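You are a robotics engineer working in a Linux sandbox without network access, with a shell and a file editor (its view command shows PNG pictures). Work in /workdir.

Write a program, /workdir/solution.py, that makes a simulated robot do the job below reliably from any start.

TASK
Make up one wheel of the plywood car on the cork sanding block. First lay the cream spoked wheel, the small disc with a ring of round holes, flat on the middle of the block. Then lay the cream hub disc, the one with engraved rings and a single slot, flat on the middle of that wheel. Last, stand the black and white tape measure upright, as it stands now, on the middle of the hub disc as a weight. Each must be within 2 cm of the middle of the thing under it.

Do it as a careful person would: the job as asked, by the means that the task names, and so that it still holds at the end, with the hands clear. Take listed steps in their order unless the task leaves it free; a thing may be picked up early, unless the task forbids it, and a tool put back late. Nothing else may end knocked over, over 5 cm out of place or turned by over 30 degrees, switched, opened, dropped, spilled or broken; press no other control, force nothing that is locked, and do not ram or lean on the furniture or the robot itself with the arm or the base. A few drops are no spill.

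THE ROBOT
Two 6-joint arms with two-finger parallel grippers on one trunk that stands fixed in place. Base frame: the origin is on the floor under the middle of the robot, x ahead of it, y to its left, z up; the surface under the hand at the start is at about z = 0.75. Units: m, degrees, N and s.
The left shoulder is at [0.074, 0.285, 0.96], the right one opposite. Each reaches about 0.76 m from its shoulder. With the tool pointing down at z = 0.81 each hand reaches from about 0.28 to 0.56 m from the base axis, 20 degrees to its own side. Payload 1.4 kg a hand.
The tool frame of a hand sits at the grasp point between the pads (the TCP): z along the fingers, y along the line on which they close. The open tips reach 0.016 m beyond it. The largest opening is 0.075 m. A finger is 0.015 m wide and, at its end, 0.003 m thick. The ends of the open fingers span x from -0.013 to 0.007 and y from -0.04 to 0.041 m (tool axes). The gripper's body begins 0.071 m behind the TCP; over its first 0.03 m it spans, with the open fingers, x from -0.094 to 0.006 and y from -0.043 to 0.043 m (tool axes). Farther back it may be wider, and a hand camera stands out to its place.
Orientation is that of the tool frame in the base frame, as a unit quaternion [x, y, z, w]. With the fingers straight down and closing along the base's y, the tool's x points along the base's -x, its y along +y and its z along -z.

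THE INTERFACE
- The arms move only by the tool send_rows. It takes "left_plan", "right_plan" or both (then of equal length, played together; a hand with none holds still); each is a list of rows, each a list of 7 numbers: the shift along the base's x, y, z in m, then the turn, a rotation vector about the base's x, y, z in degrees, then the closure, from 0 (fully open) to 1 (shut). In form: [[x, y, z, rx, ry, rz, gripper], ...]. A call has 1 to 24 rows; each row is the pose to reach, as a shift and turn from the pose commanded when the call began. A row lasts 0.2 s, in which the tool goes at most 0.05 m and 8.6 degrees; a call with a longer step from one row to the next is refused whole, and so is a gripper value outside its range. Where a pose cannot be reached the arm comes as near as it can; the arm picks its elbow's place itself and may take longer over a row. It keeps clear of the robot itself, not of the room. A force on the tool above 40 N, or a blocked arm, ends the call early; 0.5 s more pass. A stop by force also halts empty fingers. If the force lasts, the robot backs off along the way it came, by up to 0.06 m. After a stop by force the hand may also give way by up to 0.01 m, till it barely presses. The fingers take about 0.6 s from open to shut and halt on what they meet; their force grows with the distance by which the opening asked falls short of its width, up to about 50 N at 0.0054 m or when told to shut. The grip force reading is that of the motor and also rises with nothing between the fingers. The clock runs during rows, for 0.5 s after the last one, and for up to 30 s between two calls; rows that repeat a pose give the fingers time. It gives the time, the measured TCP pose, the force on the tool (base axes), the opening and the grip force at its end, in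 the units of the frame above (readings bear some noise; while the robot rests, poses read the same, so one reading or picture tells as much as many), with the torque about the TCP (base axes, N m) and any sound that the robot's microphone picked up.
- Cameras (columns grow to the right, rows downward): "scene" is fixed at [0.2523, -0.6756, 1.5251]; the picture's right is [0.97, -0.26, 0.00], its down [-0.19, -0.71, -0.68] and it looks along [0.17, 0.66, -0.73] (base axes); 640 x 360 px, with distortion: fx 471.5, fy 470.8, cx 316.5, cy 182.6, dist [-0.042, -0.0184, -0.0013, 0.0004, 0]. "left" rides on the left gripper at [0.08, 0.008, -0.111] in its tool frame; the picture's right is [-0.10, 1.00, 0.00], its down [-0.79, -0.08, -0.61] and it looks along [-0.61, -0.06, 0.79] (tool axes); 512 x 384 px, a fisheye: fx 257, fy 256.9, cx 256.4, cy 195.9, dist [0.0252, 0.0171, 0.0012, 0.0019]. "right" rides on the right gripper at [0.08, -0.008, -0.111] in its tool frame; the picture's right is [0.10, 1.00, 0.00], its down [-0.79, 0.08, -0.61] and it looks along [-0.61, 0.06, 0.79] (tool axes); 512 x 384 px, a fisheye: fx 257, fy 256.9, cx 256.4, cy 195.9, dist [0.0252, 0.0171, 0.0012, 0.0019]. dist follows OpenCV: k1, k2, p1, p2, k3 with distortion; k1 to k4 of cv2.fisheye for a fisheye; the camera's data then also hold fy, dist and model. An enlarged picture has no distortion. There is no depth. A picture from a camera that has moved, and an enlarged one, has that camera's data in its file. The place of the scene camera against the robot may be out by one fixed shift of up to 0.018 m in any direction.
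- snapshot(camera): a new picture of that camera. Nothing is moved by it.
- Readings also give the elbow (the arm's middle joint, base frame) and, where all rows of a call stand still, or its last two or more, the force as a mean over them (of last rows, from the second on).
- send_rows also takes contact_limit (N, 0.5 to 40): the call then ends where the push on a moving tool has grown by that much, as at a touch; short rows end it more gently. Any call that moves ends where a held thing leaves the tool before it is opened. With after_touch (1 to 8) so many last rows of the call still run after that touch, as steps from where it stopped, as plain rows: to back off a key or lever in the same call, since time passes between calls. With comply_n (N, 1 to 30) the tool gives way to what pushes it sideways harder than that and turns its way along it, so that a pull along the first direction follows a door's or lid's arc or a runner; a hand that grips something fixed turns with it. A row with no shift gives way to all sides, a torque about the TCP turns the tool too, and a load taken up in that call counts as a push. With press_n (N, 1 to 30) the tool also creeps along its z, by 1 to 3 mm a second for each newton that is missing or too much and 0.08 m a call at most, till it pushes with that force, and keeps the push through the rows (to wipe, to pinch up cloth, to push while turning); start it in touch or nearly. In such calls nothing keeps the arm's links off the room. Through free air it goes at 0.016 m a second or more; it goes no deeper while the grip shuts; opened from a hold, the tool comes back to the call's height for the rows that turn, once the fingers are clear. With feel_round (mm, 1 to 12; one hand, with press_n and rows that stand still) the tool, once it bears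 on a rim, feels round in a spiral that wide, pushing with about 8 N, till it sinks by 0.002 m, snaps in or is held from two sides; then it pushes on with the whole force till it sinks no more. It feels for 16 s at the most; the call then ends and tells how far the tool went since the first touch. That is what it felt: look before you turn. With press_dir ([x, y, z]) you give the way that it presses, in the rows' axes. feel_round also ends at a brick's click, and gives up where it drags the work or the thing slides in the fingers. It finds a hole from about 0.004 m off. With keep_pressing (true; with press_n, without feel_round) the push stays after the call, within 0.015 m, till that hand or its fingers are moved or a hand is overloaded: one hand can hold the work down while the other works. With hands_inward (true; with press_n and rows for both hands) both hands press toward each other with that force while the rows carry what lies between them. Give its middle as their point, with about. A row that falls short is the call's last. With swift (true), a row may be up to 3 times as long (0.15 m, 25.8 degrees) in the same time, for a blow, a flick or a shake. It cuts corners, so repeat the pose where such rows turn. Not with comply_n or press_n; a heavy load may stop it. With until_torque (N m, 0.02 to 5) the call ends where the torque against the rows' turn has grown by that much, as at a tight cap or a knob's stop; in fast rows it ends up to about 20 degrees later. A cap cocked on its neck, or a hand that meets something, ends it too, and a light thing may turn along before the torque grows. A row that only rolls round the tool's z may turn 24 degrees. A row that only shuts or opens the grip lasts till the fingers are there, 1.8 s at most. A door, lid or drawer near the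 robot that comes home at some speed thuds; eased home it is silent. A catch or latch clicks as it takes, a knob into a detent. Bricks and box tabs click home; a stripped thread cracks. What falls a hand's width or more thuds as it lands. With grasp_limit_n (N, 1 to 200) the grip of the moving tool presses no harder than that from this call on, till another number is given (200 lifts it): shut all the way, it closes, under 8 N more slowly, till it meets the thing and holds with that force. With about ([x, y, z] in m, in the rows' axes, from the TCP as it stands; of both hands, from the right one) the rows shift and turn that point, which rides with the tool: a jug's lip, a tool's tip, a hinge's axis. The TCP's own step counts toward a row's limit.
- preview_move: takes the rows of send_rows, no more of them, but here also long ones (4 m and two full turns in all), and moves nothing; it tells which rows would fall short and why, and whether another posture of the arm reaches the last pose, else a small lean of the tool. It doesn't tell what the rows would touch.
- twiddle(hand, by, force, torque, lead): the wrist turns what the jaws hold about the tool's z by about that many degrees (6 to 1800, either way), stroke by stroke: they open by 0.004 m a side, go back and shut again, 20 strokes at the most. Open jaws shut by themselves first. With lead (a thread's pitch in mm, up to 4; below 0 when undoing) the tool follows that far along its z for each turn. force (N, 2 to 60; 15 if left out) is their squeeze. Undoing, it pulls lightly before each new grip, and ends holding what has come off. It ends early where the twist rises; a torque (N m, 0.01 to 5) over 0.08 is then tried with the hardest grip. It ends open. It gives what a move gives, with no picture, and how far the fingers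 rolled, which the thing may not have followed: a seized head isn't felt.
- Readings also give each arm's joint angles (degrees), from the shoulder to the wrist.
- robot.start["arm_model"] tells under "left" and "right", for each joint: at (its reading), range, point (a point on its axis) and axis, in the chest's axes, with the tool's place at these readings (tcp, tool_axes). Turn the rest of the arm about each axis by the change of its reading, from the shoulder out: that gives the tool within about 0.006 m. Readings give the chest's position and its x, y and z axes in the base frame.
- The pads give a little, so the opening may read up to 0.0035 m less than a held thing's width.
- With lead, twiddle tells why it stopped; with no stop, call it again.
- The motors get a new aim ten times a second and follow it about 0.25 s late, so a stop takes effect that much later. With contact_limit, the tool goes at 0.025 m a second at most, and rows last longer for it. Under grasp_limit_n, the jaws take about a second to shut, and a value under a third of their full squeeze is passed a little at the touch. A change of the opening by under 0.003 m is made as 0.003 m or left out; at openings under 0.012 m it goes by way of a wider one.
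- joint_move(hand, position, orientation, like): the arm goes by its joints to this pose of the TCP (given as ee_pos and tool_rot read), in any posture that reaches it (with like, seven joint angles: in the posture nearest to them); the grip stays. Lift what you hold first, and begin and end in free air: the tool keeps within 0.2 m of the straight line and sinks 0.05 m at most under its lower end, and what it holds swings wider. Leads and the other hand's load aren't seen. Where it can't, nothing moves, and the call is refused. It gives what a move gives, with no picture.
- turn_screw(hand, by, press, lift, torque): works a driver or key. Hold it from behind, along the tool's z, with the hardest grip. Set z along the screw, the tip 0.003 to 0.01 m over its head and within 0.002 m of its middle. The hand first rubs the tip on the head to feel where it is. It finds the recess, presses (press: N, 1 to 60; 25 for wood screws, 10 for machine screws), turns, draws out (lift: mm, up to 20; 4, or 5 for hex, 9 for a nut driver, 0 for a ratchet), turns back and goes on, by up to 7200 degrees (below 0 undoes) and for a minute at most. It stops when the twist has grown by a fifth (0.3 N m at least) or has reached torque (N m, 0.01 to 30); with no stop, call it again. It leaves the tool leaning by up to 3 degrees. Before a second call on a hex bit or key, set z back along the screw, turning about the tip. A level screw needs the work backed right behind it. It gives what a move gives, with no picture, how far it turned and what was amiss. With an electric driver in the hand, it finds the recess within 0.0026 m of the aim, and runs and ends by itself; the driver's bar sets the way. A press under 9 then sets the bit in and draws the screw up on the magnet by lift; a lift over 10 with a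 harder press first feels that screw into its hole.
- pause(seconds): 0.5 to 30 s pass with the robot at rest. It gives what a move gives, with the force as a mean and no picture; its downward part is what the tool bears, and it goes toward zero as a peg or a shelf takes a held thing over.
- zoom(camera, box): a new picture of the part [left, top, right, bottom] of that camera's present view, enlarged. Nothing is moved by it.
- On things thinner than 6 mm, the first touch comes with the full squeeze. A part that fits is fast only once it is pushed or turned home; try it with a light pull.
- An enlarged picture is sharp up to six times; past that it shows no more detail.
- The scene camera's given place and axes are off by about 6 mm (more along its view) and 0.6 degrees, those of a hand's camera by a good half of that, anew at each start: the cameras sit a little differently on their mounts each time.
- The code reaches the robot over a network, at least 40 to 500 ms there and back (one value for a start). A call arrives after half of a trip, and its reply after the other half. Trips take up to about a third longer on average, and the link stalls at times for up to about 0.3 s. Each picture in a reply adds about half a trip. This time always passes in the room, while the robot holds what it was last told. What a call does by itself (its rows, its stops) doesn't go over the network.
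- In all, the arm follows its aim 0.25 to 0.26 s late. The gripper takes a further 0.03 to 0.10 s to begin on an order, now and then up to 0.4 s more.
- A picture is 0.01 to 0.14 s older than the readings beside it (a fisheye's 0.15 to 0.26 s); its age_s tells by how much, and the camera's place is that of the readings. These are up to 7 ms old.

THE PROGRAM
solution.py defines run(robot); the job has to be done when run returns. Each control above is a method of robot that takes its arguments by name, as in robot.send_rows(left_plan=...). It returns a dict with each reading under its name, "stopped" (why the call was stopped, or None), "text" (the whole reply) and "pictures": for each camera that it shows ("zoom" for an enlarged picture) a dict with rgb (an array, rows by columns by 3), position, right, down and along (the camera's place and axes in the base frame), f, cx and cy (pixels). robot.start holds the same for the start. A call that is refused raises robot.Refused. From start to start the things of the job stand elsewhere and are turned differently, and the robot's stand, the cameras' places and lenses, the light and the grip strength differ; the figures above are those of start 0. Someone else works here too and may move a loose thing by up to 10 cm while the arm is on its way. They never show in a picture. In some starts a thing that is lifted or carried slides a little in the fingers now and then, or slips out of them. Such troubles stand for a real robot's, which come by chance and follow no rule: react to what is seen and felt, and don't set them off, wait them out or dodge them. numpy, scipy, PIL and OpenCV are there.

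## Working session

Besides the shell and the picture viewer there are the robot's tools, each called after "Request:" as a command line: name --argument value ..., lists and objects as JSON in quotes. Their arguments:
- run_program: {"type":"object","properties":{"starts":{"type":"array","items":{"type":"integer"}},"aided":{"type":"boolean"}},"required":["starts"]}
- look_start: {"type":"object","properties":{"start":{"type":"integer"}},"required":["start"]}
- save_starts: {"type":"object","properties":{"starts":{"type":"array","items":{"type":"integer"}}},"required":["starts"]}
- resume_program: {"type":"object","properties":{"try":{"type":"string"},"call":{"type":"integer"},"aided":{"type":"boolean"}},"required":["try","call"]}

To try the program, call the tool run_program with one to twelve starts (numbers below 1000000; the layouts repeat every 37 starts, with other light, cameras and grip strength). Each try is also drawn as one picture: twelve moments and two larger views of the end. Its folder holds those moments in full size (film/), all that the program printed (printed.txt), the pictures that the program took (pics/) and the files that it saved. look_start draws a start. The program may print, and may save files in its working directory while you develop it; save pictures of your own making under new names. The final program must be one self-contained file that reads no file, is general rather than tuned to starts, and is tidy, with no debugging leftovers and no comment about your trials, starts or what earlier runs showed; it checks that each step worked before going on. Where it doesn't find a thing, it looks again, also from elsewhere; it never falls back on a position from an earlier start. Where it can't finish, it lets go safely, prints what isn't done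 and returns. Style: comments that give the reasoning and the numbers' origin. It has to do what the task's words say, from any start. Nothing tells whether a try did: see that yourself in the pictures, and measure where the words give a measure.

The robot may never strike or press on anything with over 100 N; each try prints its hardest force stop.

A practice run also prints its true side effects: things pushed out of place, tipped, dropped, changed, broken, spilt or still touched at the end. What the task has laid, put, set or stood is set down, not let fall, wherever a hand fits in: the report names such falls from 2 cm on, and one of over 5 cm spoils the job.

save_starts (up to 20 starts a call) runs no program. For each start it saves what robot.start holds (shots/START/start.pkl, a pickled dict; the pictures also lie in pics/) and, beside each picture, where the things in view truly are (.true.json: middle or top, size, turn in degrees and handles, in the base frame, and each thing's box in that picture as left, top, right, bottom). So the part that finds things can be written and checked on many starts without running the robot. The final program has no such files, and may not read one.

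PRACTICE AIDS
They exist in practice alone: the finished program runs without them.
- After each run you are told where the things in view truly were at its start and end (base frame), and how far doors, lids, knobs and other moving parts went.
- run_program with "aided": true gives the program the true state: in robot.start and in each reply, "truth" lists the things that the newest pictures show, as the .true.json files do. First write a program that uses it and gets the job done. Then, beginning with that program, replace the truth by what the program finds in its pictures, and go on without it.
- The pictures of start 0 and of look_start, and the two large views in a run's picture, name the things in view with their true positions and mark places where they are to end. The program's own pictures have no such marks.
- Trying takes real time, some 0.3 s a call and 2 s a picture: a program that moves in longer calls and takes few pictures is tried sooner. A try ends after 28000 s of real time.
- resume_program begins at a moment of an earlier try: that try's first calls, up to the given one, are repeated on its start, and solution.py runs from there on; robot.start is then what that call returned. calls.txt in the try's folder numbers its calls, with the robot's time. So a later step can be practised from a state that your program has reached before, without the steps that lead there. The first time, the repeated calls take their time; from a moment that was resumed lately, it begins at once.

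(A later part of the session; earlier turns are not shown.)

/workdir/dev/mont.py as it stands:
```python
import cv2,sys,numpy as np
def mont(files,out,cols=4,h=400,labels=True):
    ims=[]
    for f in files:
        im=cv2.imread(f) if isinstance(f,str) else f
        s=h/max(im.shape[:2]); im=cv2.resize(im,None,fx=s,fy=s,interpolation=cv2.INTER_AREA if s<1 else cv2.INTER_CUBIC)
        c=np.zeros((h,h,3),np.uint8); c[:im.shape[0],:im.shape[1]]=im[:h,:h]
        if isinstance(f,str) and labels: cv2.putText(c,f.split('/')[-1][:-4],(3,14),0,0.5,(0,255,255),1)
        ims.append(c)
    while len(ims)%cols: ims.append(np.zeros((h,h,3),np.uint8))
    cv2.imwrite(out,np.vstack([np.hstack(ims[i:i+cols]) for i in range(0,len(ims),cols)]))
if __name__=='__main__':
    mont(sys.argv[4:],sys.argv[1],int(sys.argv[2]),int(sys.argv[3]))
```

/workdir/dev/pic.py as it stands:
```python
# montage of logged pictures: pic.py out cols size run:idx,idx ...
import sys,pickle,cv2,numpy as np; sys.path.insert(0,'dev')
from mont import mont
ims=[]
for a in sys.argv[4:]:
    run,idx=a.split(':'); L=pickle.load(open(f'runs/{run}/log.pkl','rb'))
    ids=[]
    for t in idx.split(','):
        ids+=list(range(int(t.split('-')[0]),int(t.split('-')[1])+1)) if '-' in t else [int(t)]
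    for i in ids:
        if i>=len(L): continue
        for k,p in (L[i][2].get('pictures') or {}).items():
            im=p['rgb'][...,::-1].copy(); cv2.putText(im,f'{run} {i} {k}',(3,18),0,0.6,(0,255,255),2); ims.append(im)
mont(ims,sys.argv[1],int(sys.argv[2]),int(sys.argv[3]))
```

Request:
run_program --starts '[1,2,3,5,6,7,8,10,11,12,13,17]' --aided true

```text
start 1: the program ran to its end; ended at 177 s after 134 calls; force stops 0; side effects: none; picture: runs/009_start1/film.png
truly, at the start (base frame, m): spoked wheel middle [0.427, -0.158, 0.751], turned -141.0 degrees; sanding block middle [0.366, -0.044, 0.765], turned -167.0 degrees; hub disc middle [0.496, -0.055, 0.751], turned -172.0 degrees; tape measure middle [0.368, 0.058, 0.783], turned 0.0 degrees; axle bar middle [0.58, -0.3, 0.751], turned -90.0 degrees; side panel middle [0.585, 0.04, 0.807], turned 18.0 degrees; windscreen frame middle [0.585, 0.068, 0.789], turned 108.0 degrees; side panel middle [0.58, 0.056, 0.757], turned 18.0 degrees; floor plate middle [0.597, -0.149, 0.754], turned -123.0 degrees; steering wheel middle [0.588, 0.054, 0.771], turned 108.0 degrees; dashboard middle [0.566, -0.009, 0.751], turned -109.0 degrees; wing mirror middle [0.566, 0.139, 0.751], turned 40.0 degrees; rear bumper middle [0.579, -0.4, 0.751], turned -90.0 degrees; seat side middle [0.592, -0.126, 0.751], turned -68.0 degrees; nose panel middle [0.631, -0.3, 0.751], turned -90.0 degrees; bulkhead middle [0.608, 0.048, 0.78], turned 108.0 degrees
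truly, at the end (base frame, m): spoked wheel middle [0.367, -0.046, 0.781], turned -141.0 degrees; sanding block middle [0.366, -0.044, 0.765], turned -167.0 degrees; hub disc middle [0.367, -0.048, 0.784], turned -172.0 degrees; tape measure middle [0.368, -0.047, 0.819], turned 0.0 degrees; rear bumper middle [0.579, -0.4, 0.751], turned -90.0 degrees; display base middle [0.505, -0.655, 0.756], turned -90.0 degrees; axle bar middle [0.58, -0.3, 0.751], turned -90.0 degrees; spent plywood sheet middle [0.57, 0.275, 0.751], turned 7.0 degrees; front bumper middle [0.609, -0.46, 0.751], turned -90.0 degrees; nose panel middle [0.631, -0.3, 0.751], turned -90.0 degrees
done

start 2: the program ran to its end; ended at 189 s after 131 calls; force stops 0; side effects: none; picture: runs/009_start2/film.png
truly, at the start (base frame, m): spoked wheel middle [0.554, -0.076, 0.751], turned -92.0 degrees; sanding block middle [0.403, -0.003, 0.765], turned 106.0 degrees; hub disc middle [0.483, 0.017, 0.751], turned 109.0 degrees; tape measure middle [0.428, 0.107, 0.783], turned 0.0 degrees; side panel middle [0.585, 0.14, 0.807], turned 18.0 degrees; windscreen frame middle [0.585, 0.169, 0.789], turned 108.0 degrees; dashboard middle [0.566, 0.091, 0.751], turned -109.0 degrees; side panel middle [0.58, 0.156, 0.757], turned 18.0 degrees; steering wheel middle [0.588, 0.155, 0.771], turned 108.0 degrees; steering column middle [0.598, 0.156, 0.771], turned 18.0 degrees; console rib middle [0.59, 0.09, 0.751], turned -99.0 degrees; wing mirror middle [0.566, 0.239, 0.751], turned 40.0 degrees; bulkhead middle [0.608, 0.148, 0.78], turned 108.0 degrees; axle bar middle [0.58, -0.2, 0.751], turned -90.0 degrees; floor plate middle [0.597, -0.049, 0.754], turned -123.0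 degrees; seat side middle [0.592, -0.026, 0.751], turned -68.0 degrees
truly, at the end (base frame, m): spoked wheel middle [0.403, -0.001, 0.781], turned -92.0 degrees; sanding block middle [0.403, -0.003, 0.765], turned 106.0 degrees; hub disc middle [0.402, -0.002, 0.784], turned 113.0 degrees; tape measure middle [0.403, -0.002, 0.819], turned 0.0 degrees; display base middle [0.505, -0.555, 0.756], turned -90.0 degrees; instruction sheet middle [0.525, 0.565, 0.75], its own corners [[0.415, 0.631, 0.75], [0.425, 0.484, 0.751], [0.635, 0.499, 0.75], [0.625, 0.646, 0.75]], 100% lying open; spent plywood sheet middle [0.57, 0.375, 0.751], turned 7.0 degrees; rear bumper middle [0.579, -0.3, 0.751], turned -90.0 degrees; wing mirror middle [0.566, 0.239, 0.751], turned 40.0 degrees; axle bar middle [0.58, -0.2, 0.751], turned -90.0 degrees; windscreen frame middle [0.585, 0.169, 0.789], turned 108.0 degrees; side panel middle [0.585, 0.14, 0.807], turned 18.0 degrees
done

start 3: the program ran to its end; ended at 158 s after 143 calls; force stops 0; side effects: none; picture: runs/009_start3/film.png
truly, at the start (base frame, m): spoked wheel middle [0.527, -0.075, 0.751], turned 174.0 degrees; sanding block middle [0.43, -0.107, 0.765], turned 22.0 degrees; hub disc middle [0.564, -0.051, 0.751], turned 23.0 degrees; tape measure middle [0.554, 0.155, 0.783], turned 0.0 degrees; side panel middle [0.635, 0.04, 0.807], turned 18.0 degrees; seat side middle [0.642, -0.126, 0.751], turned -68.0 degrees; floor plate middle [0.647, -0.149, 0.754], turned -123.0 degrees; wing mirror middle [0.616, 0.139, 0.751], turned 40.0 degrees; windscreen frame middle [0.635, 0.068, 0.789], turned 108.0 degrees; dashboard middle [0.616, -0.009, 0.751], turned -109.0 degrees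; side panel middle [0.63, 0.056, 0.757], turned 18.0 degrees; axle bar middle [0.63, -0.3, 0.751], turned -90.0 degrees; steering wheel middle [0.638, 0.054, 0.771], turned 108.0 degrees; wing mirror middle [0.655, -0.09, 0.751], turned -116.0 degrees; console rib middle [0.64, -0.01, 0.751], turned -99.0 degrees; bulkhead middle [0.658, 0.048, 0.78], turned 108.0 degrees
truly, at the end (base frame, m): spoked wheel middle [0.434, -0.133, 0.782], turned 167.0 degrees; sanding block middle [0.43, -0.107, 0.765], turned 22.0 degrees; hub disc middle [0.445, -0.173, 0.751], turned 47.0 degrees; tape measure middle [0.441, -0.113, 0.815], turned -9.0 degrees; instruction sheet middle [0.575, 0.465, 0.75], its own corners [[0.465, 0.531, 0.75], [0.476, 0.384, 0.751], [0.685, 0.398, 0.75], [0.675, 0.546, 0.75]], 100% lying open; rear bumper middle [0.629, -0.4, 0.751], turned -90.0 degrees; display base middle [0.555, -0.655, 0.756], turned -90.0 degrees; axle bar middle [0.63, -0.3, 0.751], turned -90.0 degrees; spent plywood sheet middle [0.62, 0.275, 0.751], turned 7.0 degrees; wood chip middle [0.528, -0.126, 0.751], turned -102.0 degrees; front bumper middle [0.659, -0.46, 0.751], turned -90.0 degrees
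done

start 5: the program ran to its end; ended at 154 s after 127 calls; force stops 0; side effects: none; picture: runs/009_start5/film.png
truly, at the start (base frame, m): spoked wheel middle [0.529, -0.196, 0.751], turned 83.0 degrees; sanding block middle [0.377, -0.076, 0.765], turned -126.0 degrees; hub disc middle [0.491, -0.148, 0.751], turned 35.0 degrees; tape measure middle [0.396, 0.211, 0.783], turned 0.0 degrees; axle bar middle [0.58, -0.25, 0.751], turned -90.0 degrees; rear bumper middle [0.579, -0.35, 0.751], turned -90.0 degrees; nose panel middle [0.631, -0.25, 0.751], turned -90.0 degrees; front bumper middle [0.609, -0.41, 0.751], turned -90.0 degrees; floor plate middle [0.597, -0.099, 0.754], turned -123.0 degrees; seat side middle [0.592, -0.076, 0.751], turned -68.0 degrees; side panel middle [0.585, 0.09, 0.807], turned 18.0 degrees; wing mirror middle [0.605, -0.04, 0.751], turned -116.0 degrees; dashboard middle [0.566, 0.041, 0.751], turned -109.0 degrees; cross brace middle [0.649, -0.059, 0.753], turned -105.0 degrees; windscreen frame middle [0.585, 0.118, 0.789], turned 108.0 degrees; side panel middle [0.58, 0.106, 0.757], turned 18.0 degrees
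truly, at the end (base frame, m): spoked wheel middle [0.376, -0.075, 0.781], turned 82.0 degrees; sanding block middle [0.374, -0.075, 0.765], turned -126.0 degrees; hub disc middle [0.377, -0.074, 0.784], turned 35.0 degrees; tape measure middle [0.377, -0.073, 0.819], turned 1.0 degrees; instruction sheet middle [0.525, 0.515, 0.75], its own corners [[0.415, 0.581, 0.75], [0.426, 0.434, 0.751], [0.635, 0.448, 0.75], [0.625, 0.596, 0.75]], 100% lying open; display base middle [0.505, -0.605, 0.756], turned -90.0 degrees; rear bumper middle [0.579, -0.35, 0.751], turned -90.0 degrees; spent plywood sheet middle [0.57, 0.325, 0.751], turned 7.0 degrees; front bumper middle [0.609, -0.41, 0.751], turned -90.0 degrees; axle bar middle [0.58, -0.25, 0.751], turned -90.0 degrees; wing mirror middle [0.566, 0.189, 0.751], turned 40.0 degrees; nose panel middle [0.631, -0.25, 0.751], turned -90.0 degrees
done

start 6: the program ran to its end; ended at 168 s after 131 calls; force stops 0; side effects: none; picture: runs/009_start6/film.png
truly, at the start (base frame, m): spoked wheel middle [0.575, -0.23, 0.751], turned -36.0 degrees; sanding block middle [0.416, -0.069, 0.765], turned -124.0 degrees; hub disc middle [0.447, 0.036, 0.751], turned -132.0 degrees; tape measure middle [0.382, 0.16, 0.783], turned 0.0 degrees; display base middle [0.505, -0.655, 0.756], turned -90.0 degrees; side panel middle [0.585, 0.04, 0.807], turned 18.0 degrees; windscreen frame middle [0.585, 0.068, 0.789], turned 108.0 degrees; wing mirror middle [0.566, 0.139, 0.751], turned 40.0 degrees; side panel middle [0.58, 0.056, 0.757], turned 18.0 degrees; steering wheel middle [0.588, 0.054, 0.771], turned 108.0 degrees; rear bumper middle [0.579, -0.4, 0.751], turned -90.0 degrees;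 front bumper middle [0.609, -0.46, 0.751], turned -90.0 degrees; dashboard middle [0.566, -0.009, 0.751], turned -109.0 degrees; bulkhead middle [0.608, 0.048, 0.78], turned 108.0 degrees; console rib middle [0.59, -0.01, 0.751], turned -99.0 degrees; spent plywood sheet middle [0.57, 0.275, 0.751], turned 7.0 degrees
truly, at the end (base frame, m): spoked wheel middle [0.416, -0.069, 0.781], turned -36.0 degrees; sanding block middle [0.416, -0.069, 0.765], turned -124.0 degrees; hub disc middle [0.417, -0.069, 0.784], turned -130.0 degrees; tape measure middle [0.417, -0.07, 0.819], turned -20.0 degrees; instruction sheet middle [0.525, 0.465, 0.75], its own corners [[0.415, 0.531, 0.75], [0.426, 0.384, 0.751], [0.635, 0.398, 0.75], [0.625, 0.546, 0.75]], 100% lying open; rear bumper middle [0.579, -0.4, 0.751], turned -90.0 degrees; display base middle [0.505, -0.655, 0.756], turned -90.0 degrees; spent plywood sheet middle [0.57, 0.275, 0.751], turned 7.0 degrees; axle bar middle [0.58, -0.3, 0.751], turned -90.0 degrees; front bumper middle [0.609, -0.46, 0.751], turned -90.0 degrees; wood chip middle [0.478, -0.126, 0.751], turned -102.0 degrees; nose panel middle [0.631, -0.3, 0.751], turned -90.0 degrees
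done

start 7: the program ran to its end; ended at 168 s after 128 calls; force stops 0; side effects: none; picture: runs/009_start7/film.png
truly, at the start (base frame, m): spoked wheel middle [0.491, -0.239, 0.751], turned 75.0 degrees; sanding block middle [0.369, -0.165, 0.765], turned -33.0 degrees; hub disc middle [0.486, -0.069, 0.751], turned -117.0 degrees; tape measure middle [0.45, 0.069, 0.783], turned 0.0 degrees; side panel middle [0.585, 0.04, 0.807], turned 18.0 degrees; dashboard middle [0.566, -0.009, 0.751], turned -109.0 degrees; windscreen frame middle [0.585, 0.068, 0.789], turned 108.0 degrees; side panel middle [0.58, 0.056, 0.757], turned 18.0 degrees; steering wheel middle [0.588, 0.054, 0.771], turned 108.0 degrees; console rib middle [0.59, -0.01, 0.751], turned -99.0 degrees; wing mirror middle [0.566, 0.139, 0.751], turned 40.0 degrees; axle bar middle [0.58, -0.3, 0.751], turned -90.0 degrees; bulkhead middle [0.608, 0.048, 0.78], turned 108.0 degrees; floor plate middle [0.597, -0.149, 0.754], turned -123.0 degrees; seat side middle [0.592, -0.126, 0.751], turned -68.0 degrees; rear bumper middle [0.579, -0.4, 0.751], turned -90.0 degrees
truly, at the end (base frame, m): spoked wheel middle [0.367, -0.163, 0.781], turned 75.0 degrees; sanding block middle [0.369, -0.165, 0.765], turned -33.0 degrees; hub disc middle [0.369, -0.163, 0.784], turned -116.0 degrees; tape measure middle [0.372, -0.164, 0.819], turned -12.0 degrees; rear bumper middle [0.579, -0.4, 0.751], turned -90.0 degrees; display base middle [0.505, -0.655, 0.756], turned -90.0 degrees; axle bar middle [0.58, -0.3, 0.751], turned -90.0 degrees; spent plywood sheet middle [0.57, 0.275, 0.751], turned 7.0 degrees; front bumper middle [0.609, -0.46, 0.751], turned -90.0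 degrees; nose panel middle [0.631, -0.3, 0.751], turned -90.0 degrees
done

start 8: the program ran to its end; ended at 213 s after 170 calls; force stops 0; side effects: chip was pushed out of place; picture: runs/009_start8/film.png
truly, at the start (base frame, m): spoked wheel middle [0.474, -0.002, 0.751], turned 38.0 degrees; sanding block middle [0.362, 0.044, 0.765], turned -117.0 degrees; hub disc middle [0.496, -0.1, 0.751], turned 47.0 degrees; tape measure middle [0.372, 0.196, 0.783], turned 0.0 degrees; side panel middle [0.585, 0.14, 0.807], turned 18.0 degrees; axle bar middle [0.58, -0.2, 0.751], turned -90.0 degrees; windscreen frame middle [0.585, 0.169, 0.789], turned 108.0 degrees; floor plate middle [0.597, -0.049, 0.754], turned -123.0 degrees; seat side middle [0.592, -0.026, 0.751], turned -68.0 degrees; dashboard middle [0.566, 0.091, 0.751], turned -109.0 degrees; side panel middle [0.58, 0.156, 0.757], turned 18.0 degrees; wing mirror middle [0.566, 0.239, 0.751], turned 40.0 degrees; steering column middle [0.598, 0.156, 0.771], turned 18.0 degrees; bulkhead middle [0.608, 0.148, 0.78], turned 108.0 degrees; console rib middle [0.59, 0.09, 0.751], turned -99.0 degrees; wing mirror middle [0.605, 0.01, 0.751], turned -116.0 degrees
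truly, at the end (base frame, m): spoked wheel middle [0.359, 0.044, 0.781], turned 33.0 degrees; sanding block middle [0.362, 0.044, 0.765], turned -117.0 degrees; hub disc middle [0.359, 0.043, 0.784], turned 43.0 degrees; tape measure middle [0.361, 0.043, 0.819], turned 0.0 degrees; display base middle [0.505, -0.555, 0.756], turned -90.0 degrees; instruction sheet middle [0.525, 0.565, 0.75], its own corners [[0.415, 0.631, 0.75], [0.425, 0.484, 0.751], [0.635, 0.499, 0.75], [0.625, 0.646, 0.75]], 100% lying open; spent plywood sheet middle [0.57, 0.375, 0.751], turned 7.0 degrees; wing mirror middle [0.566, 0.239, 0.751], turned 40.0 degrees; axle bar middle [0.58, -0.2, 0.751], turned -90.0 degrees; windscreen frame middle [0.585, 0.169, 0.789], turned 108.0 degrees; side panel middle [0.585, 0.14, 0.807], turned 18.0 degrees; side panel middle [0.58, 0.156, 0.757], turned 18.0 degrees; belly plate middle [0.622, 0.223, 0.751], turned -78.0 degrees; steering wheel middle [0.588, 0.155, 0.771], turned 108.0 degrees; boot lid middle [0.629, 0.229, 0.757], turned -74.0 degrees
Trouble: the spoked wheel is no longer under the hand
Trouble: the spoked wheel is no longer under the hand
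done

start 10: the program ran to its end; ended at 200 s after 163 calls; force stops 0; side effects: sander was pushed out of place; picture: runs/009_start10/film.png
truly, at the start (base frame, m): spoked wheel middle [0.417, -0.259, 0.751], turned 99.0 degrees; sanding block middle [0.395, -0.029, 0.765], turned -135.0 degrees; hub disc middle [0.512, -0.034, 0.751], turned 85.0 degrees; tape measure middle [0.376, 0.135, 0.783], turned 0.0 degrees; axle bar middle [0.58, -0.3, 0.751], turned -90.0 degrees; floor plate middle [0.597, -0.149, 0.754], turned -123.0 degrees; seat side middle [0.592, -0.126, 0.751], turned -68.0 degrees; rear bumper middle [0.579, -0.4, 0.751], turned -90.0 degrees; nose panel middle [0.631, -0.3, 0.751], turned -90.0 degrees; wing mirror middle [0.605, -0.09, 0.751], turned -116.0 degrees; side panel middle [0.585, 0.04, 0.807], turned 18.0 degrees; dashboard middle [0.566, -0.009, 0.751], turned -109.0 degrees; cross brace middle [0.649, -0.109, 0.753], turned -105.0 degrees; windscreen frame middle [0.585, 0.069, 0.789], turned 108.0 degrees; console rib middle [0.59, -0.01, 0.751], turned -99.0 degrees; axle bar middle [0.624, -0.052, 0.751], turned -102.0 degrees
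truly, at the end (base frame, m): spoked wheel middle [0.39, -0.122, 0.781], turned 67.0 degrees; sanding block middle [0.388, -0.125, 0.765], turned -178.0 degrees; hub disc middle [0.388, -0.124, 0.784], turned 43.0 degrees; tape measure middle [0.387, -0.122, 0.819], turned 3.0 degrees; instruction sheet middle [0.525, 0.465, 0.75], its own corners [[0.415, 0.531, 0.75], [0.425, 0.384, 0.751], [0.635, 0.399, 0.75], [0.625, 0.546, 0.75]], 100% lying open; rear bumper middle [0.579, -0.4, 0.751], turned -90.0 degrees; axle bar middle [0.58, -0.3, 0.751], turned -90.0 degrees; display base middle [0.505, -0.655, 0.756], turned -90.0 degrees; spent plywood sheet middle [0.57, 0.275, 0.751], turned 7.0 degrees; front bumper middle [0.61, -0.46, 0.751], turned -90.0 degrees; nose panel middle [0.631, -0.3, 0.751], turned -90.0 degrees
Trouble: the tape measure is off the middle of the hub disc
done

start 11: the program ran to its end; ended at 153 s after 125 calls; force stops 0; side effects: none; picture: runs/009_start11/film.png
truly, at the start (base frame, m): spoked wheel middle [0.459, -0.1, 0.751], turned -155.0 degrees; sanding block middle [0.377, -0.097, 0.765], turned 72.0 degrees; hub disc middle [0.465, -0.052, 0.751], turned 32.0 degrees; tape measure middle [0.413, 0.237, 0.783], turned 0.0 degrees; side panel middle [0.585, 0.09, 0.807], turned 18.0 degrees; windscreen frame middle [0.585, 0.118, 0.789], turned 108.0 degrees; side panel middle [0.58, 0.106, 0.757], turned 18.0 degrees; steering wheel middle [0.588, 0.104, 0.771], turned 108.0 degrees; bulkhead middle [0.608, 0.098, 0.78], turned 108.0 degrees; spent plywood sheet middle [0.57, 0.325, 0.751], turned 7.0 degrees; dashboard middle [0.566, 0.041, 0.751], turned -109.0 degrees; belly plate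 middle [0.622, 0.173, 0.751], turned -78.0 degrees; bonnet middle [0.628, 0.168, 0.76], turned -89.0 degrees; boot lid middle [0.629, 0.179, 0.757], turned -74.0 degrees; console rib middle [0.59, 0.04, 0.751], turned -99.0 degrees; display base middle [0.505, -0.605, 0.756], turned -90.0 degrees
truly, at the end (base frame, m): spoked wheel middle [0.377, -0.094, 0.781], turned -156.0 degrees; sanding block middle [0.377, -0.097, 0.765], turned 72.0 degrees; hub disc middle [0.376, -0.094, 0.784], turned 32.0 degrees; tape measure middle [0.377, -0.093, 0.819], turned 1.0 degrees; display base middle [0.505, -0.605, 0.756], turned -90.0 degrees; rear bumper middle [0.579, -0.35, 0.751], turned -90.0 degrees; spent plywood sheet middle [0.57, 0.325, 0.751], turned 7.0 degrees; front bumper middle [0.609, -0.41, 0.751], turned -90.0 degrees; axle bar middle [0.58, -0.25, 0.751], turned -90.0 degrees; wing mirror middle [0.566, 0.189, 0.751], turned 40.0 degrees; nose panel middle [0.631, -0.25, 0.751], turned -90.0 degrees
done

start 12: the program ran to its end; ended at 183 s after 124 calls; force stops 0; side effects: none; picture: runs/009_start12/film.png
truly, at the start (base frame, m): spoked wheel middle [0.399, -0.341, 0.751], turned -41.0 degrees; sanding block middle [0.367, -0.144, 0.765], turned 138.0 degrees; hub disc middle [0.515, -0.159, 0.751], turned -65.0 degrees; tape measure middle [0.4, -0.001, 0.783], turned 0.0 degrees; side panel middle [0.585, 0.04, 0.807], turned 18.0 degrees; dashboard middle [0.566, -0.009, 0.751], turned -109.0 degrees; windscreen frame middle [0.585, 0.068, 0.789], turned 108.0 degrees; side panel middle [0.58, 0.056, 0.757], turned 18.0 degrees; steering wheel middle [0.588, 0.054, 0.771], turned 108.0 degrees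; axle bar middle [0.58, -0.3, 0.751], turned -90.0 degrees; console rib middle [0.59, -0.01, 0.751], turned -99.0 degrees; wing mirror middle [0.566, 0.139, 0.751], turned 40.0 degrees; bulkhead middle [0.608, 0.048, 0.78], turned 108.0 degrees; rear bumper middle [0.579, -0.4, 0.751], turned -90.0 degrees; seat side middle [0.592, -0.126, 0.751], turned -68.0 degrees; wing mirror middle [0.605, -0.09, 0.751], turned -116.0 degrees
truly, at the end (base frame, m): spoked wheel middle [0.367, -0.145, 0.781], turned -41.0 degrees; sanding block middle [0.367, -0.144, 0.765], turned 138.0 degrees; hub disc middle [0.367, -0.145, 0.784], turned -61.0 degrees; tape measure middle [0.369, -0.145, 0.819], turned 0.0 degrees; instruction sheet middle [0.525, 0.465, 0.75], its own corners [[0.415, 0.531, 0.75], [0.426, 0.384, 0.751], [0.635, 0.398, 0.75], [0.625, 0.546, 0.75]], 100% lying open; rear bumper middle [0.579, -0.4, 0.751], turned -90.0 degrees; display base middle [0.505, -0.655, 0.756], turned -90.0 degrees; axle bar middle [0.58, -0.3, 0.751], turned -90.0 degrees; front bumper middle [0.609, -0.46, 0.751], turned -90.0 degrees; spent plywood sheet middle [0.57, 0.275, 0.751], turned 7.0 degrees; nose panel middle [0.631, -0.3, 0.751], turned -90.0 degrees
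done

start 13: the program ran to its end; ended at 162 s after 118 calls; force stops 0; side effects: none; picture: runs/009_start13/film.png
truly, at the start (base frame, m): spoked wheel middle [0.392, -0.198, 0.751], turned 99.0 degrees; sanding block middle [0.36, -0.046, 0.765], turned -111.0 degrees; hub disc middle [0.5, -0.025, 0.751], turned 74.0 degrees; tape measure middle [0.361, 0.131, 0.783], turned 0.0 degrees; axle bar middle [0.58, -0.25, 0.751], turned -90.0 degrees; floor plate middle [0.597, -0.099, 0.754], turned -123.0 degrees; side panel middle [0.585, 0.09, 0.807], turned 18.0 degrees; rear bumper middle [0.579, -0.35, 0.751], turned -90.0 degrees; seat side middle [0.592, -0.076, 0.751], turned -68.0 degrees; nose panel middle [0.631, -0.25, 0.751], turned -90.0 degrees; windscreen frame middle [0.585, 0.118, 0.789], turned 108.0 degrees; side panel middle [0.58, 0.106, 0.757], turned 18.0 degrees; wing mirror middle [0.605, -0.04, 0.751], turned -116.0 degrees; dashboard middle [0.566, 0.041, 0.751], turned -109.0 degrees; bulkhead middle [0.608, 0.098, 0.78], turned 108.0 degrees; console rib middle [0.59, 0.04, 0.751], turned -99.0 degrees
truly, at the end (base frame, m): spoked wheel middle [0.358, -0.046, 0.781], turned 99.0 degrees; sanding block middle [0.359, -0.044, 0.765], turned -111.0 degrees; hub disc middle [0.357, -0.045, 0.784], turned 72.0 degrees; tape measure middle [0.355, -0.044, 0.819], turned 0.0 degrees; display base middle [0.505, -0.605, 0.756], turned -90.0 degrees; rear bumper middle [0.579, -0.35, 0.751], turned -90.0 degrees; spent plywood sheet middle [0.57, 0.325, 0.751], turned 7.0 degrees; front bumper middle [0.609, -0.41, 0.751], turned -90.0 degrees; axle bar middle [0.58, -0.25, 0.751], turned -90.0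 degrees; wing mirror middle [0.566, 0.189, 0.751], turned 40.0 degrees; nose panel middle [0.631, -0.25, 0.751], turned -90.0 degrees
done

start 17: the program ran to its end; ended at 191 s after 128 calls; force stops 0; side effects: none; picture: runs/009_start17/film.png
truly, at the start (base frame, m): spoked wheel middle [0.393, -0.039, 0.751], turned -94.0 degrees; sanding block middle [0.402, 0.061, 0.765], turned 158.0 degrees; hub disc middle [0.484, 0.05, 0.751], turned -158.0 degrees; tape measure middle [0.365, 0.189, 0.783], turned 0.0 degrees; wing mirror middle [0.566, 0.239, 0.751], turned 40.0 degrees; side panel middle [0.585, 0.14, 0.807], turned 18.0 degrees; windscreen frame middle [0.585, 0.169, 0.789], turned 108.0 degrees; side panel middle [0.58, 0.156, 0.757], turned 18.0 degrees; steering wheel middle [0.588, 0.155, 0.771], turned 108.0 degrees; spent plywood sheet middle [0.57, 0.375, 0.751], turned 7.0 degrees; bulkhead middle [0.608, 0.148, 0.78], turned 108.0 degrees; dashboard middle [0.566, 0.091, 0.751], turned -109.0 degrees; belly plate middle [0.622, 0.223, 0.751], turned -78.0 degrees; boot lid middle [0.629, 0.229, 0.757], turned -74.0 degrees; bonnet middle [0.628, 0.218, 0.76], turned -89.0 degrees; console rib middle [0.59, 0.09, 0.751], turned -99.0 degrees
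truly, at the end (base frame, m): spoked wheel middle [0.403, 0.058, 0.781], turned -94.0 degrees; sanding block middle [0.402, 0.061, 0.765], turned 158.0 degrees; hub disc middle [0.404, 0.06, 0.784], turned -169.0 degrees; tape measure middle [0.404, 0.06, 0.819], turned 0.0 degrees; display base middle [0.505, -0.555, 0.756], turned -90.0 degrees; spent plywood sheet middle [0.57, 0.375, 0.751], turned 7.0 degrees; rear bumper middle [0.579, -0.3, 0.751], turned -90.0 degrees; wing mirror middle [0.566, 0.239, 0.751], turned 40.0 degrees; front bumper middle [0.61, -0.36, 0.751], turned -90.0 degrees; axle bar middle [0.58, -0.2, 0.751], turned -90.0 degrees; windscreen frame middle [0.585, 0.169, 0.789], turned 108.0 degrees; side panel middle [0.585, 0.14, 0.807], turned 18.0 degrees; side panel middle [0.58, 0.156, 0.757], turned 18.0 degrees
done
```

```bash
cd /workdir && cut -c1-190 runs/009_start3/out.txt | grep -v "solid" | sed -n 1,200p | tail -48
```

```text
[14] disc left spoked wheel raw [525.7 -77.5 753.3] 0.22 cal [526.  -77.2 753.2] 0.03 True
[18] disc left spoked wheel raw [528.2 -75.1 751.9] 0.17 cal [528.1 -75.5 752.3] 0.16 True
[21] tips right True [-0.4  3.9 -1.7]
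[25] disc right spoked wheel raw [521.2 -80.8 749.9] 3.18 cal [528.  -76.4 753. ] 0.01 True
[29] disc right spoked wheel raw [528.5 -79.  752.9] 0.25 cal [528.  -77.7 753. ] 0.12 True
[33] disc right spoked wheel raw [528.2 -77.  752.8] 0.68 cal [528.8 -77.6 753. ] 0.11 True
[33] STEP spoked wheel arm costs [ 4.9 10.7] t 37.4
[39] disc right spoked wheel raw [529.5 -78.8 753.7] 0.03 cal [529.3 -78.9 753.5] 0.03 True
[39]  grip right 3.9 [528.3 -80.6 767.6] 60 20
[42] disc right spoked wheel raw [528.1 -77.9 753.4] 0.21 cal [528.3 -77.9 753.3] 0.11 True
[49]   touch miss along, across, up [-1.6  1.   0.3] tool [ 2.  -1.1 16.1] roll 0.21 F [-5.4, -1.1, 4.0]
[50]   width 0.0293
[50]  put [ 430.4 -112.8  797.8] 60 20
[50]   routes [1.1 2.2 2.1 3.1 3.9 4.9]
[52]   held [ 3.1  1.  15.7] was [ 5.1  0.  15.4] 1.2 0.0293
[55]   held [ 3.4  1.  15.6] was [ 3.1  1.  15.7] 1.4 0.0293
[63]   release miss [-0.3  0.   0.4] F [-0.3, -0.4, 1.9]
[69] disc right spoked wheel raw [ 433.2 -117.1  782. ] 0.17 cal [ 433.  -117.2  782.3] 0.16 True
[69]  placed spoked wheel [ 3.2 -3.8  0.8]
[69] STEP hub disc arm costs [7.7 6.9] t 73.8
[74] disc left spoked wheel raw [ 432.4 -114.8  783.7] 0.31 cal [ 432.7 -114.2  783.5] 0.18 True
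[77] disc left hub disc raw [565.8 -50.4 752.5] 0.06 cal [565.7 -50.4 752.7] 0.04 True
[77]  grip left 6.9 [560.9 -48.6 766.2] -20 35
[80] disc left hub disc raw [564.  -53.8 751.7] 0.2 cal [564.7 -54.  752. ] 0.24 True
[90]   touch miss along, across, up [-1.7  0.3  0.2] tool [ 3.2 -0.3 16.4] roll -0.09 F [-2.3, 2.1, 3.7]
[91]   width 0.0285
[91]  put [ 427.6 -112.4  800.6] -20 35
[91]   routes [1.8 2.8 2.7 3.7 3.9 4.9]
[93]   held [ 3.1  0.2 16.2] was [ 4.5 -0.  15.8] 0.6 0.0285
[96] disc left spoked wheel raw [ 433.8 -116.6  782.8] 0.08 cal [ 433.7 -116.5  782.9] 0.05 True
[97]   held [ 3.1 -0.  16.2] was [ 3.1  0.2 16.2] 0.8 0.0285
[102]   release miss [ 0.4 -0.2  3.1] F [-0.9, 0.9, 1.6]
[107] disc on disc [ 435.  -112.9  786.4] 0.32 [ 435.2 -113.1  786. ]
[107]  placed hub disc [1.6 3.4 1.6]
[107] STEP tape measure arm costs [ inf 15.8] t 116.2
[110] disc on disc [ 435.4 -113.1  787.2] 0.38 [ 436.  -113.9  786. ]
[112]  grip left 6.1 [551.8 154.1 800.8] -3.2619397871004594 30
[115]   clasp [552.7 152.1 783.8] 176.0 0.85
[120]   clasp [551.8 154.  783.8] -178.5 0.75
[121]   width 0.0318
[121]  put [ 436.3 -113.9  836.8] -9.040179496736982 30
[121]   routes [  1.1 102.1   2.9 104.    3.9 104.9]
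[123]   held tape [ 7.5  0.  20.8] was [ 8.8  0.  14.5] pitch [ 0.  -2.3  0. ] 0.88
[126] disc on disc [ 434.  -114.9  786.1] 0.01 [ 434.1 -114.9  786. ]
[127]   held tape [11.2 -0.  23.5] was [ 8.8  0.  14.5] pitch [0. 0. 0.] 0.85
[137]   release miss [ 1.2  0.2 10.4] F [0.2, -1.3, 2.9]
[142]  placed tape measure [ 6.3  4.4 33.8]
done
```

View /workdir/runs/009_start3/film.png

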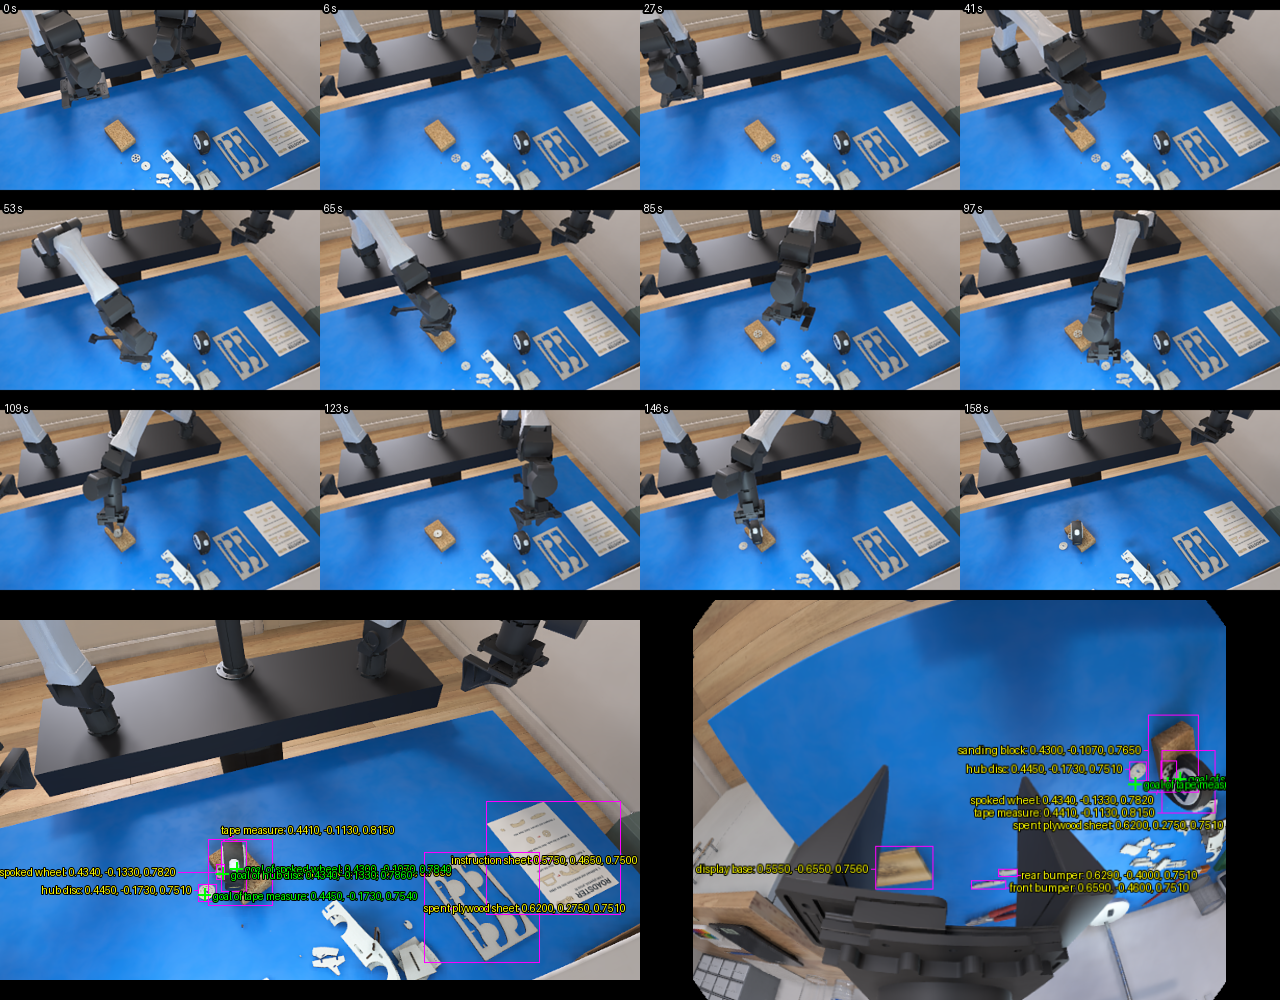

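```bash
cd /workdir && cut -c1-170 runs/009_start8/out.txt | sed -n 1,200p | grep -v "solid left\|tips" | sed -n 8,48p; echo ======; cut -c1-170 runs/009_start10/out.txt | grep -v "tips\|tape measure \[" | sed -n 18,75p
```

```text
[29] solid right sanding block [367.1  46.6 765. ] 60 0.78
[29] solid right tape measure [383.4 202.1 783.8] 2 0.41
[31] solid right sanding block [371.3  49.1 765. ] -122 0.82
[32] disc right hub disc raw [ 495.1 -103.7  753.4] 0.33 cal [ 496.1 -101.2  753.1] 0.09 True
[32] solid right sanding block [364.8  43.8 765. ] -119 0.82
[35] disc right hub disc raw [ 495.6 -101.7  752.7] 0.34 cal [ 495.4 -101.6  752.9] 0.05 True
[35] STEP spoked wheel arm costs [7.9 2.4] t 43.5
[42] disc left spoked wheel raw [479.2   3.7 753.4] 0.05 cal [479.    3.9 753.3] 0.04 True
[42]  grip left 2.6 [479.1   4.8 766.3] 80 0
[48] disc left spoked wheel raw [489.9  -7.4 765. ] 2.33 cal [489.9  -7.4 765. ] 2.33 False
Trouble: the spoked wheel is no longer under the hand
[50] STEP spoked wheel arm costs [4.8 3.8] t 65.3
[57] disc left spoked wheel raw [478.4   4.1 753.5] 0.06 cal [478.4   4.1 753.4] 0.04 True
[57]  grip left 2.5 [478.5   5.1 766.4] 80 0
[63] disc left spoked wheel raw [486.9  -5.1 762.3] 1.78 cal [486.9  -5.1 762.3] 1.78 False
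Trouble: the spoked wheel is no longer under the hand
[65] STEP spoked wheel arm costs [5.2 4.1] t 86.8
[72] disc left spoked wheel raw [478.5   3.9 752.9] 0.09 cal [478.6   3.9 752.9] 0.08 True
[72]  grip left 3.4 [476.6   3.6 767. ] 10 20
[75] disc left spoked wheel raw [477.5   2.3 753.4] 0.16 cal [477.6   2.2 753.3] 0.09 True
[82]   touch miss along, across, up [ 2.7 -0.9  2.5] tool [ 6.9  1.1 16.8] roll -0.63 F [1.1, -1.3, 4.0]
[87]   touch miss along, across, up [ 0.9 -1.9  0.6] tool [ 4.6  2.1 15.6] roll -0.84 F [-3.6, 2.5, 3.5]
[88]   width 0.029
[88]  put [362.6  49.4 798.5] 10 20
[88]   routes [1.1 2.1 2.1 3.1 3.9 4.9]
[90]   held [ 4.2  0.1 16.1] was [ 5.7  0.  15.7] 2.0 0.029
[93]   held [ 4.1 -0.  15.9] was [ 4.2  0.1 16.1] 2.7 0.029
[99]   release miss [-0.9  0.3  1.3] F [-0.4, 0.3, 1.9]
[104] disc left spoked wheel raw [360.6  47.4 781.7] 0.44 cal [359.8  48.  782.1] 0.25 True
[104]  placed spoked wheel [-1.3 -1.6  0.6]
[104] STEP hub disc arm costs [ 0.7 11.3] t 129.9
[107] solid right sanding block [360.4  43.3 765. ] 62 0.76
[108] disc right spoked wheel raw [358.   43.3 783.4] 0.24 cal [357.8  43.  783.2] 0.14 True
[108] solid right sanding block [360.   42.7 765. ] 62 0.76
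[110] solid right sanding block [363.2  40.9 765. ] 62 0.69
[111] disc right hub disc raw [ 495.7 -102.5  752.3] 0.1 cal [ 495.9 -102.3  752.5] 0.08 True
[111] solid right sanding block [362.9  40.4 765. ] 62 0.69
[111] solid right tape measure [373.3 197.6 783.8] 4 0.42
[111]  grip right 0.7 [ 495.9 -101.3  765.5] 90 0
[114] disc right hub disc raw [494.5 -99.9 752.7] 0.05 cal [495.  -99.6 752.8] 0.05 True
[124]   touch miss along, across, up [-0.3  0.8 -0.3] tool [ 0.7 -0.8 14.2] roll 0.15 F [-2.4, -1.1, 3.2]
======
[32] solid right sanding block [396.8 -32.  765. ] 45 0.8
[33] disc right spoked wheel raw [ 416.9 -261.7  753.5] 0.05 cal [ 416.5 -261.9  753.3] 0.02 True
[33] solid right sanding block [396.7 -32.8 765. ] 46 0.8
[33]  grip right 0.2 [ 417.4 -261.4  766.3] 30 0
[36] disc right spoked wheel raw [ 416.  -260.4  753.4] 0.13 cal [ 416.8 -260.2  753.2] 0.09 True
[43]   touch miss along, across, up [-0.5  0.   0.1] tool [ 0.6 -0.  14.6] roll -0.11 F [-1.4, 0.2, 5.8]
[44]   width 0.0293
[44]  put [397.3 -32.3 796.1] 40 0
[44]   routes [2.6 3.  2.9 4.3 3.9 4.9]
[46]   held [ 0.5 -0.3 15. ] was [ 0.7 -0.  14.6] 0.4 0.0293
[48] solid right sanding block [395.5 -28.1 765. ] 45 0.93
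[49]   held [ 0.4 -0.5 14.6] was [ 0.5 -0.3 15. ] 0.3 0.0293
[52]   release miss [-0.4 -0.2  2.4] F [-2.7, -1.6, 1.5]
[56] solid right sanding block [395.1 -29.1 765. ] 45 0.8
[57] disc right spoked wheel raw [395.3 -28.7 784.8] 0.61 cal [394.5 -28.8 784. ] 0.5 True
[57] solid right sanding block [394.  -29.8 765. ] 44 0.8
[57]  placed spoked wheel [0.5 1.  2.5]
[57] STEP hub disc arm costs [16.9  8.8] t 71.9
[60] solid left sanding block [393.4 -28.  765. ] 45 0.75
[61] disc left spoked wheel raw [395.3 -29.2 782.3] 0.12 cal [395.1 -29.  782.5] 0.1 True
[61] solid left sanding block [393.3 -28.  765. ] 45 0.75
[63] solid left sanding block [396.2 -26.3 765. ] 45 0.77
[64] disc left hub disc raw [514.7 -33.3 753. ] 0.04 cal [514.7 -33.3 753. ] 0.04 True
[64] solid left sanding block [396.2 -26.5 765. ] 45 0.78
[64]  grip left 8.7 [510.8 -34.  766.9] 10 30
[67] disc left hub disc raw [513.6 -35.5 753.6] 0.07 cal [513.4 -35.1 753.5] 0.07 True
[77]   touch miss along, across, up [ 1.6 -2.7  0.6] tool [ 5.9  2.8 15. ] roll -0.59 F [-4.0, 4.6, 3.2]
[78]   width 0.0289
[78]  put [394.4 -29.1 800.2] 10 30
[78]   routes [1.  2.  2.1 3.1 3.9 4.9]
[80]   held None was [ 7.3  0.  14.1] None 0.0289
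[82] solid left sanding block [395.9 -28.5 765. ] 44 0.78
[83] disc left spoked wheel raw [396.9 -28.5 784.5] 0.07 cal [397.1 -28.8 784.2] 0.03 True
[83] solid left sanding block [395.7 -29.1 765. ] 44 0.76
[84]   held [ 5.7 -0.2 15.2] was [ 7.3  0.  14.1] 1.4 0.0289
[89]   release miss [ 1.4 -1.   4.5] F [-0.6, -0.2, 1.9]
[93] solid left sanding block [393.3 -28.5 765. ] 44 0.72
[94] disc on disc [395.7 -31.3 785.5] 0.17 [395.5 -31.1 786. ]
[94] solid left sanding block [393.3 -28.1 765. ] -135 0.74
[94]  placed hub disc [-1.5 -2.4  0.3]
[94] STEP tape measure arm costs [ 6. 25.] t 118.4
[97] solid right sanding block [393.  -28.8 765. ] 45 0.78
[98] disc on disc [393.9 -30.4 786.7] 0.74 [394.1 -30.2 786. ]
[98] solid right sanding block [393. -29. 765.] 45 0.77
[100]  grip right 4.6 [376.9 138.1 800.8] 0.6524588823012607 30
[103]   clasp [378.3 135.8 783.8] 177.8 0.96
[107]   clasp [379.1 135.6 783.8] 179.7 0.94
[108]   width 0.032
[108]  put [393.3 -30.2 835.3] -2.2278652445085356 30
[108]   routes [1.8 2.8 2.3 3.2 3.9 4.9]
[110]   held tape [24.   0.  24.5] was [ 7.   0.  13.7] pitch [-0.   2.1  0. ] 0.72
[112] solid right sanding block [391.  -53.4 765. ] -144 0.72
[113] disc on disc [392.8 -55.2 787. ] 0.75 [393.8 -55.9 786. ]
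[113] solid right sanding block [391.  -53.5 765. ] -145 0.71
[113]  put [393.  -55.9 835.3] -2.2278652445085356 30
[113]   routes [1.  2.  2.1 3.1 3.9 4.9]
[115]   held tape [25.   0.  24.9] was [ 7.   0.  13.7] pitch [ 0.  -0.3 -0. ] 0.76
[117] solid right sanding block [391.1 -69.4 765. ] 25 0.67
```

```bash
cd /workdir && grep -H "held tape" runs/009_*/out.txt | sed 's/runs.009_//; s/.out.txt//' | cut -c1-130; python dev/pic.py tmp/a.png 4 380 009_start8:41,42,46,47,48,75,82,87
```

```text
start1:[119]   held tape [-0.7  0.  13.8] was [-0.3 -0.  17. ] pitch [-0.   2.8 -0. ] 0.9
start1:[123]   held tape [-0.2 -0.  14. ] was [-0.3 -0.  17. ] pitch [-0.   2.4 -0. ] 0.88
start10:[110]   held tape [24.   0.  24.5] was [ 7.   0.  13.7] pitch [-0.   2.1  0. ] 0.72
start10:[115]   held tape [25.   0.  24.9] was [ 7.   0.  13.7] pitch [ 0.  -0.3 -0. ] 0.76
start10:[119]   held tape [24.8 -0.  25.5] was [ 7.   0.  13.7] pitch [-0.  1. -0.] 0.74
start10:[149]   held tape [-0.5  0.  16.1] was [-0.8  0.  16.8] pitch [-0.   2.1  0. ] 0.9
start10:[153]   held tape [ 0.7 -0.  17.1] was [-0.8  0.  16.8] pitch [-0.   0.5  0. ] 0.9
start11:[105]   held tape [7.  0.  9.4] was [ 6.6 -0.  14.4] pitch [0.  0.6 0. ] 0.78
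start11:[109]   held tape [7.3 0.  9.5] was [ 6.6 -0.  14.4] pitch [-0.   2.4 -0. ] 0.76
start12:[109]   held tape [-0.4 -0.  14.8] was [-0.1 -0.  17.4] pitch [0.  2.3 0. ] 0.93
start12:[113]   held tape [ 0.2 -0.  14.8] was [-0.1 -0.  17.4] pitch [ 0.  3. -0.] 0.88
start13:[104]   held tape [ 6.   0.  10.6] was [ 4.5 -0.  16.5] pitch [ 0.  -1.7  0. ] 0.81
start13:[108]   held tape [ 6.6  0.  12. ] was [ 4.5 -0.  16.5] pitch [ 0. -2.  0.] 0.88
start17:[109]   held tape [-1.6  0.  17.8] was [ 0.1  0.  15.9] pitch [-0.   1.7 -0. ] 0.93
start17:[113]   held tape [-0.5  0.  15.2] was [ 0.1  0.  15.9] pitch [-0.   1.9 -0. ] 0.87
start2:[116]   held tape [-1.4 -0.  14.6] was [-0.4  0.  15.8] pitch [-0.   2.4  0. ] 0.88
start2:[120]   held tape [-1.1 -0.  14.2] was [-0.4  0.  15.8] pitch [-0.   3.3  0. ] 0.89
start3:[123]   held tape [ 7.5  0.  20.8] was [ 8.8  0.  14.5] pitch [ 0.  -2.3  0. ] 0.88
start3:[127]   held tape [11.2 -0.  23.5] was [ 8.8  0.  14.5] pitch [0. 0. 0.] 0.85
start5:[107]   held tape [ 2.  -0.  18.9] was [ 3.5 -0.  16.4] pitch [-0. -0. -0.] 0.85
start5:[111]   held tape [ 2.1  0.  21.5] was [ 3.5 -0.  16.4] pitch [-0.   1.7  0. ] 0.87
start6:[117]   held tape [ 2.9  0.  18.4] was [ 3.6 -0.  16.7] pitch [ 0.  -2.3  0. ] 0.89
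start6:[121]   held tape [ 4.7 -0.  18.9] was [ 3.6 -0.  16.7] pitch [-0.  -0.2 -0. ] 0.88
start7:[108]   held tape [10.3  0.   9.2] was [10.3 -0.  13.5] pitch [-0.  -6.6 -0. ] 0.84
start7:[112]   held tape [10.2  0.  10.8] was [10.3 -0.  13.5] pitch [-0.  -3.6  0. ] 0.83
start8:[156]   held tape [-1.9 -0.  15.7] was [-1.5 -0.  17.3] pitch [-0.   1.4 -0. ] 0.91
start8:[160]   held tape [-1.5  0.  16.4] was [-1.5 -0.  17.3] pitch [-0.   2.6 -0. ] 0.89
```

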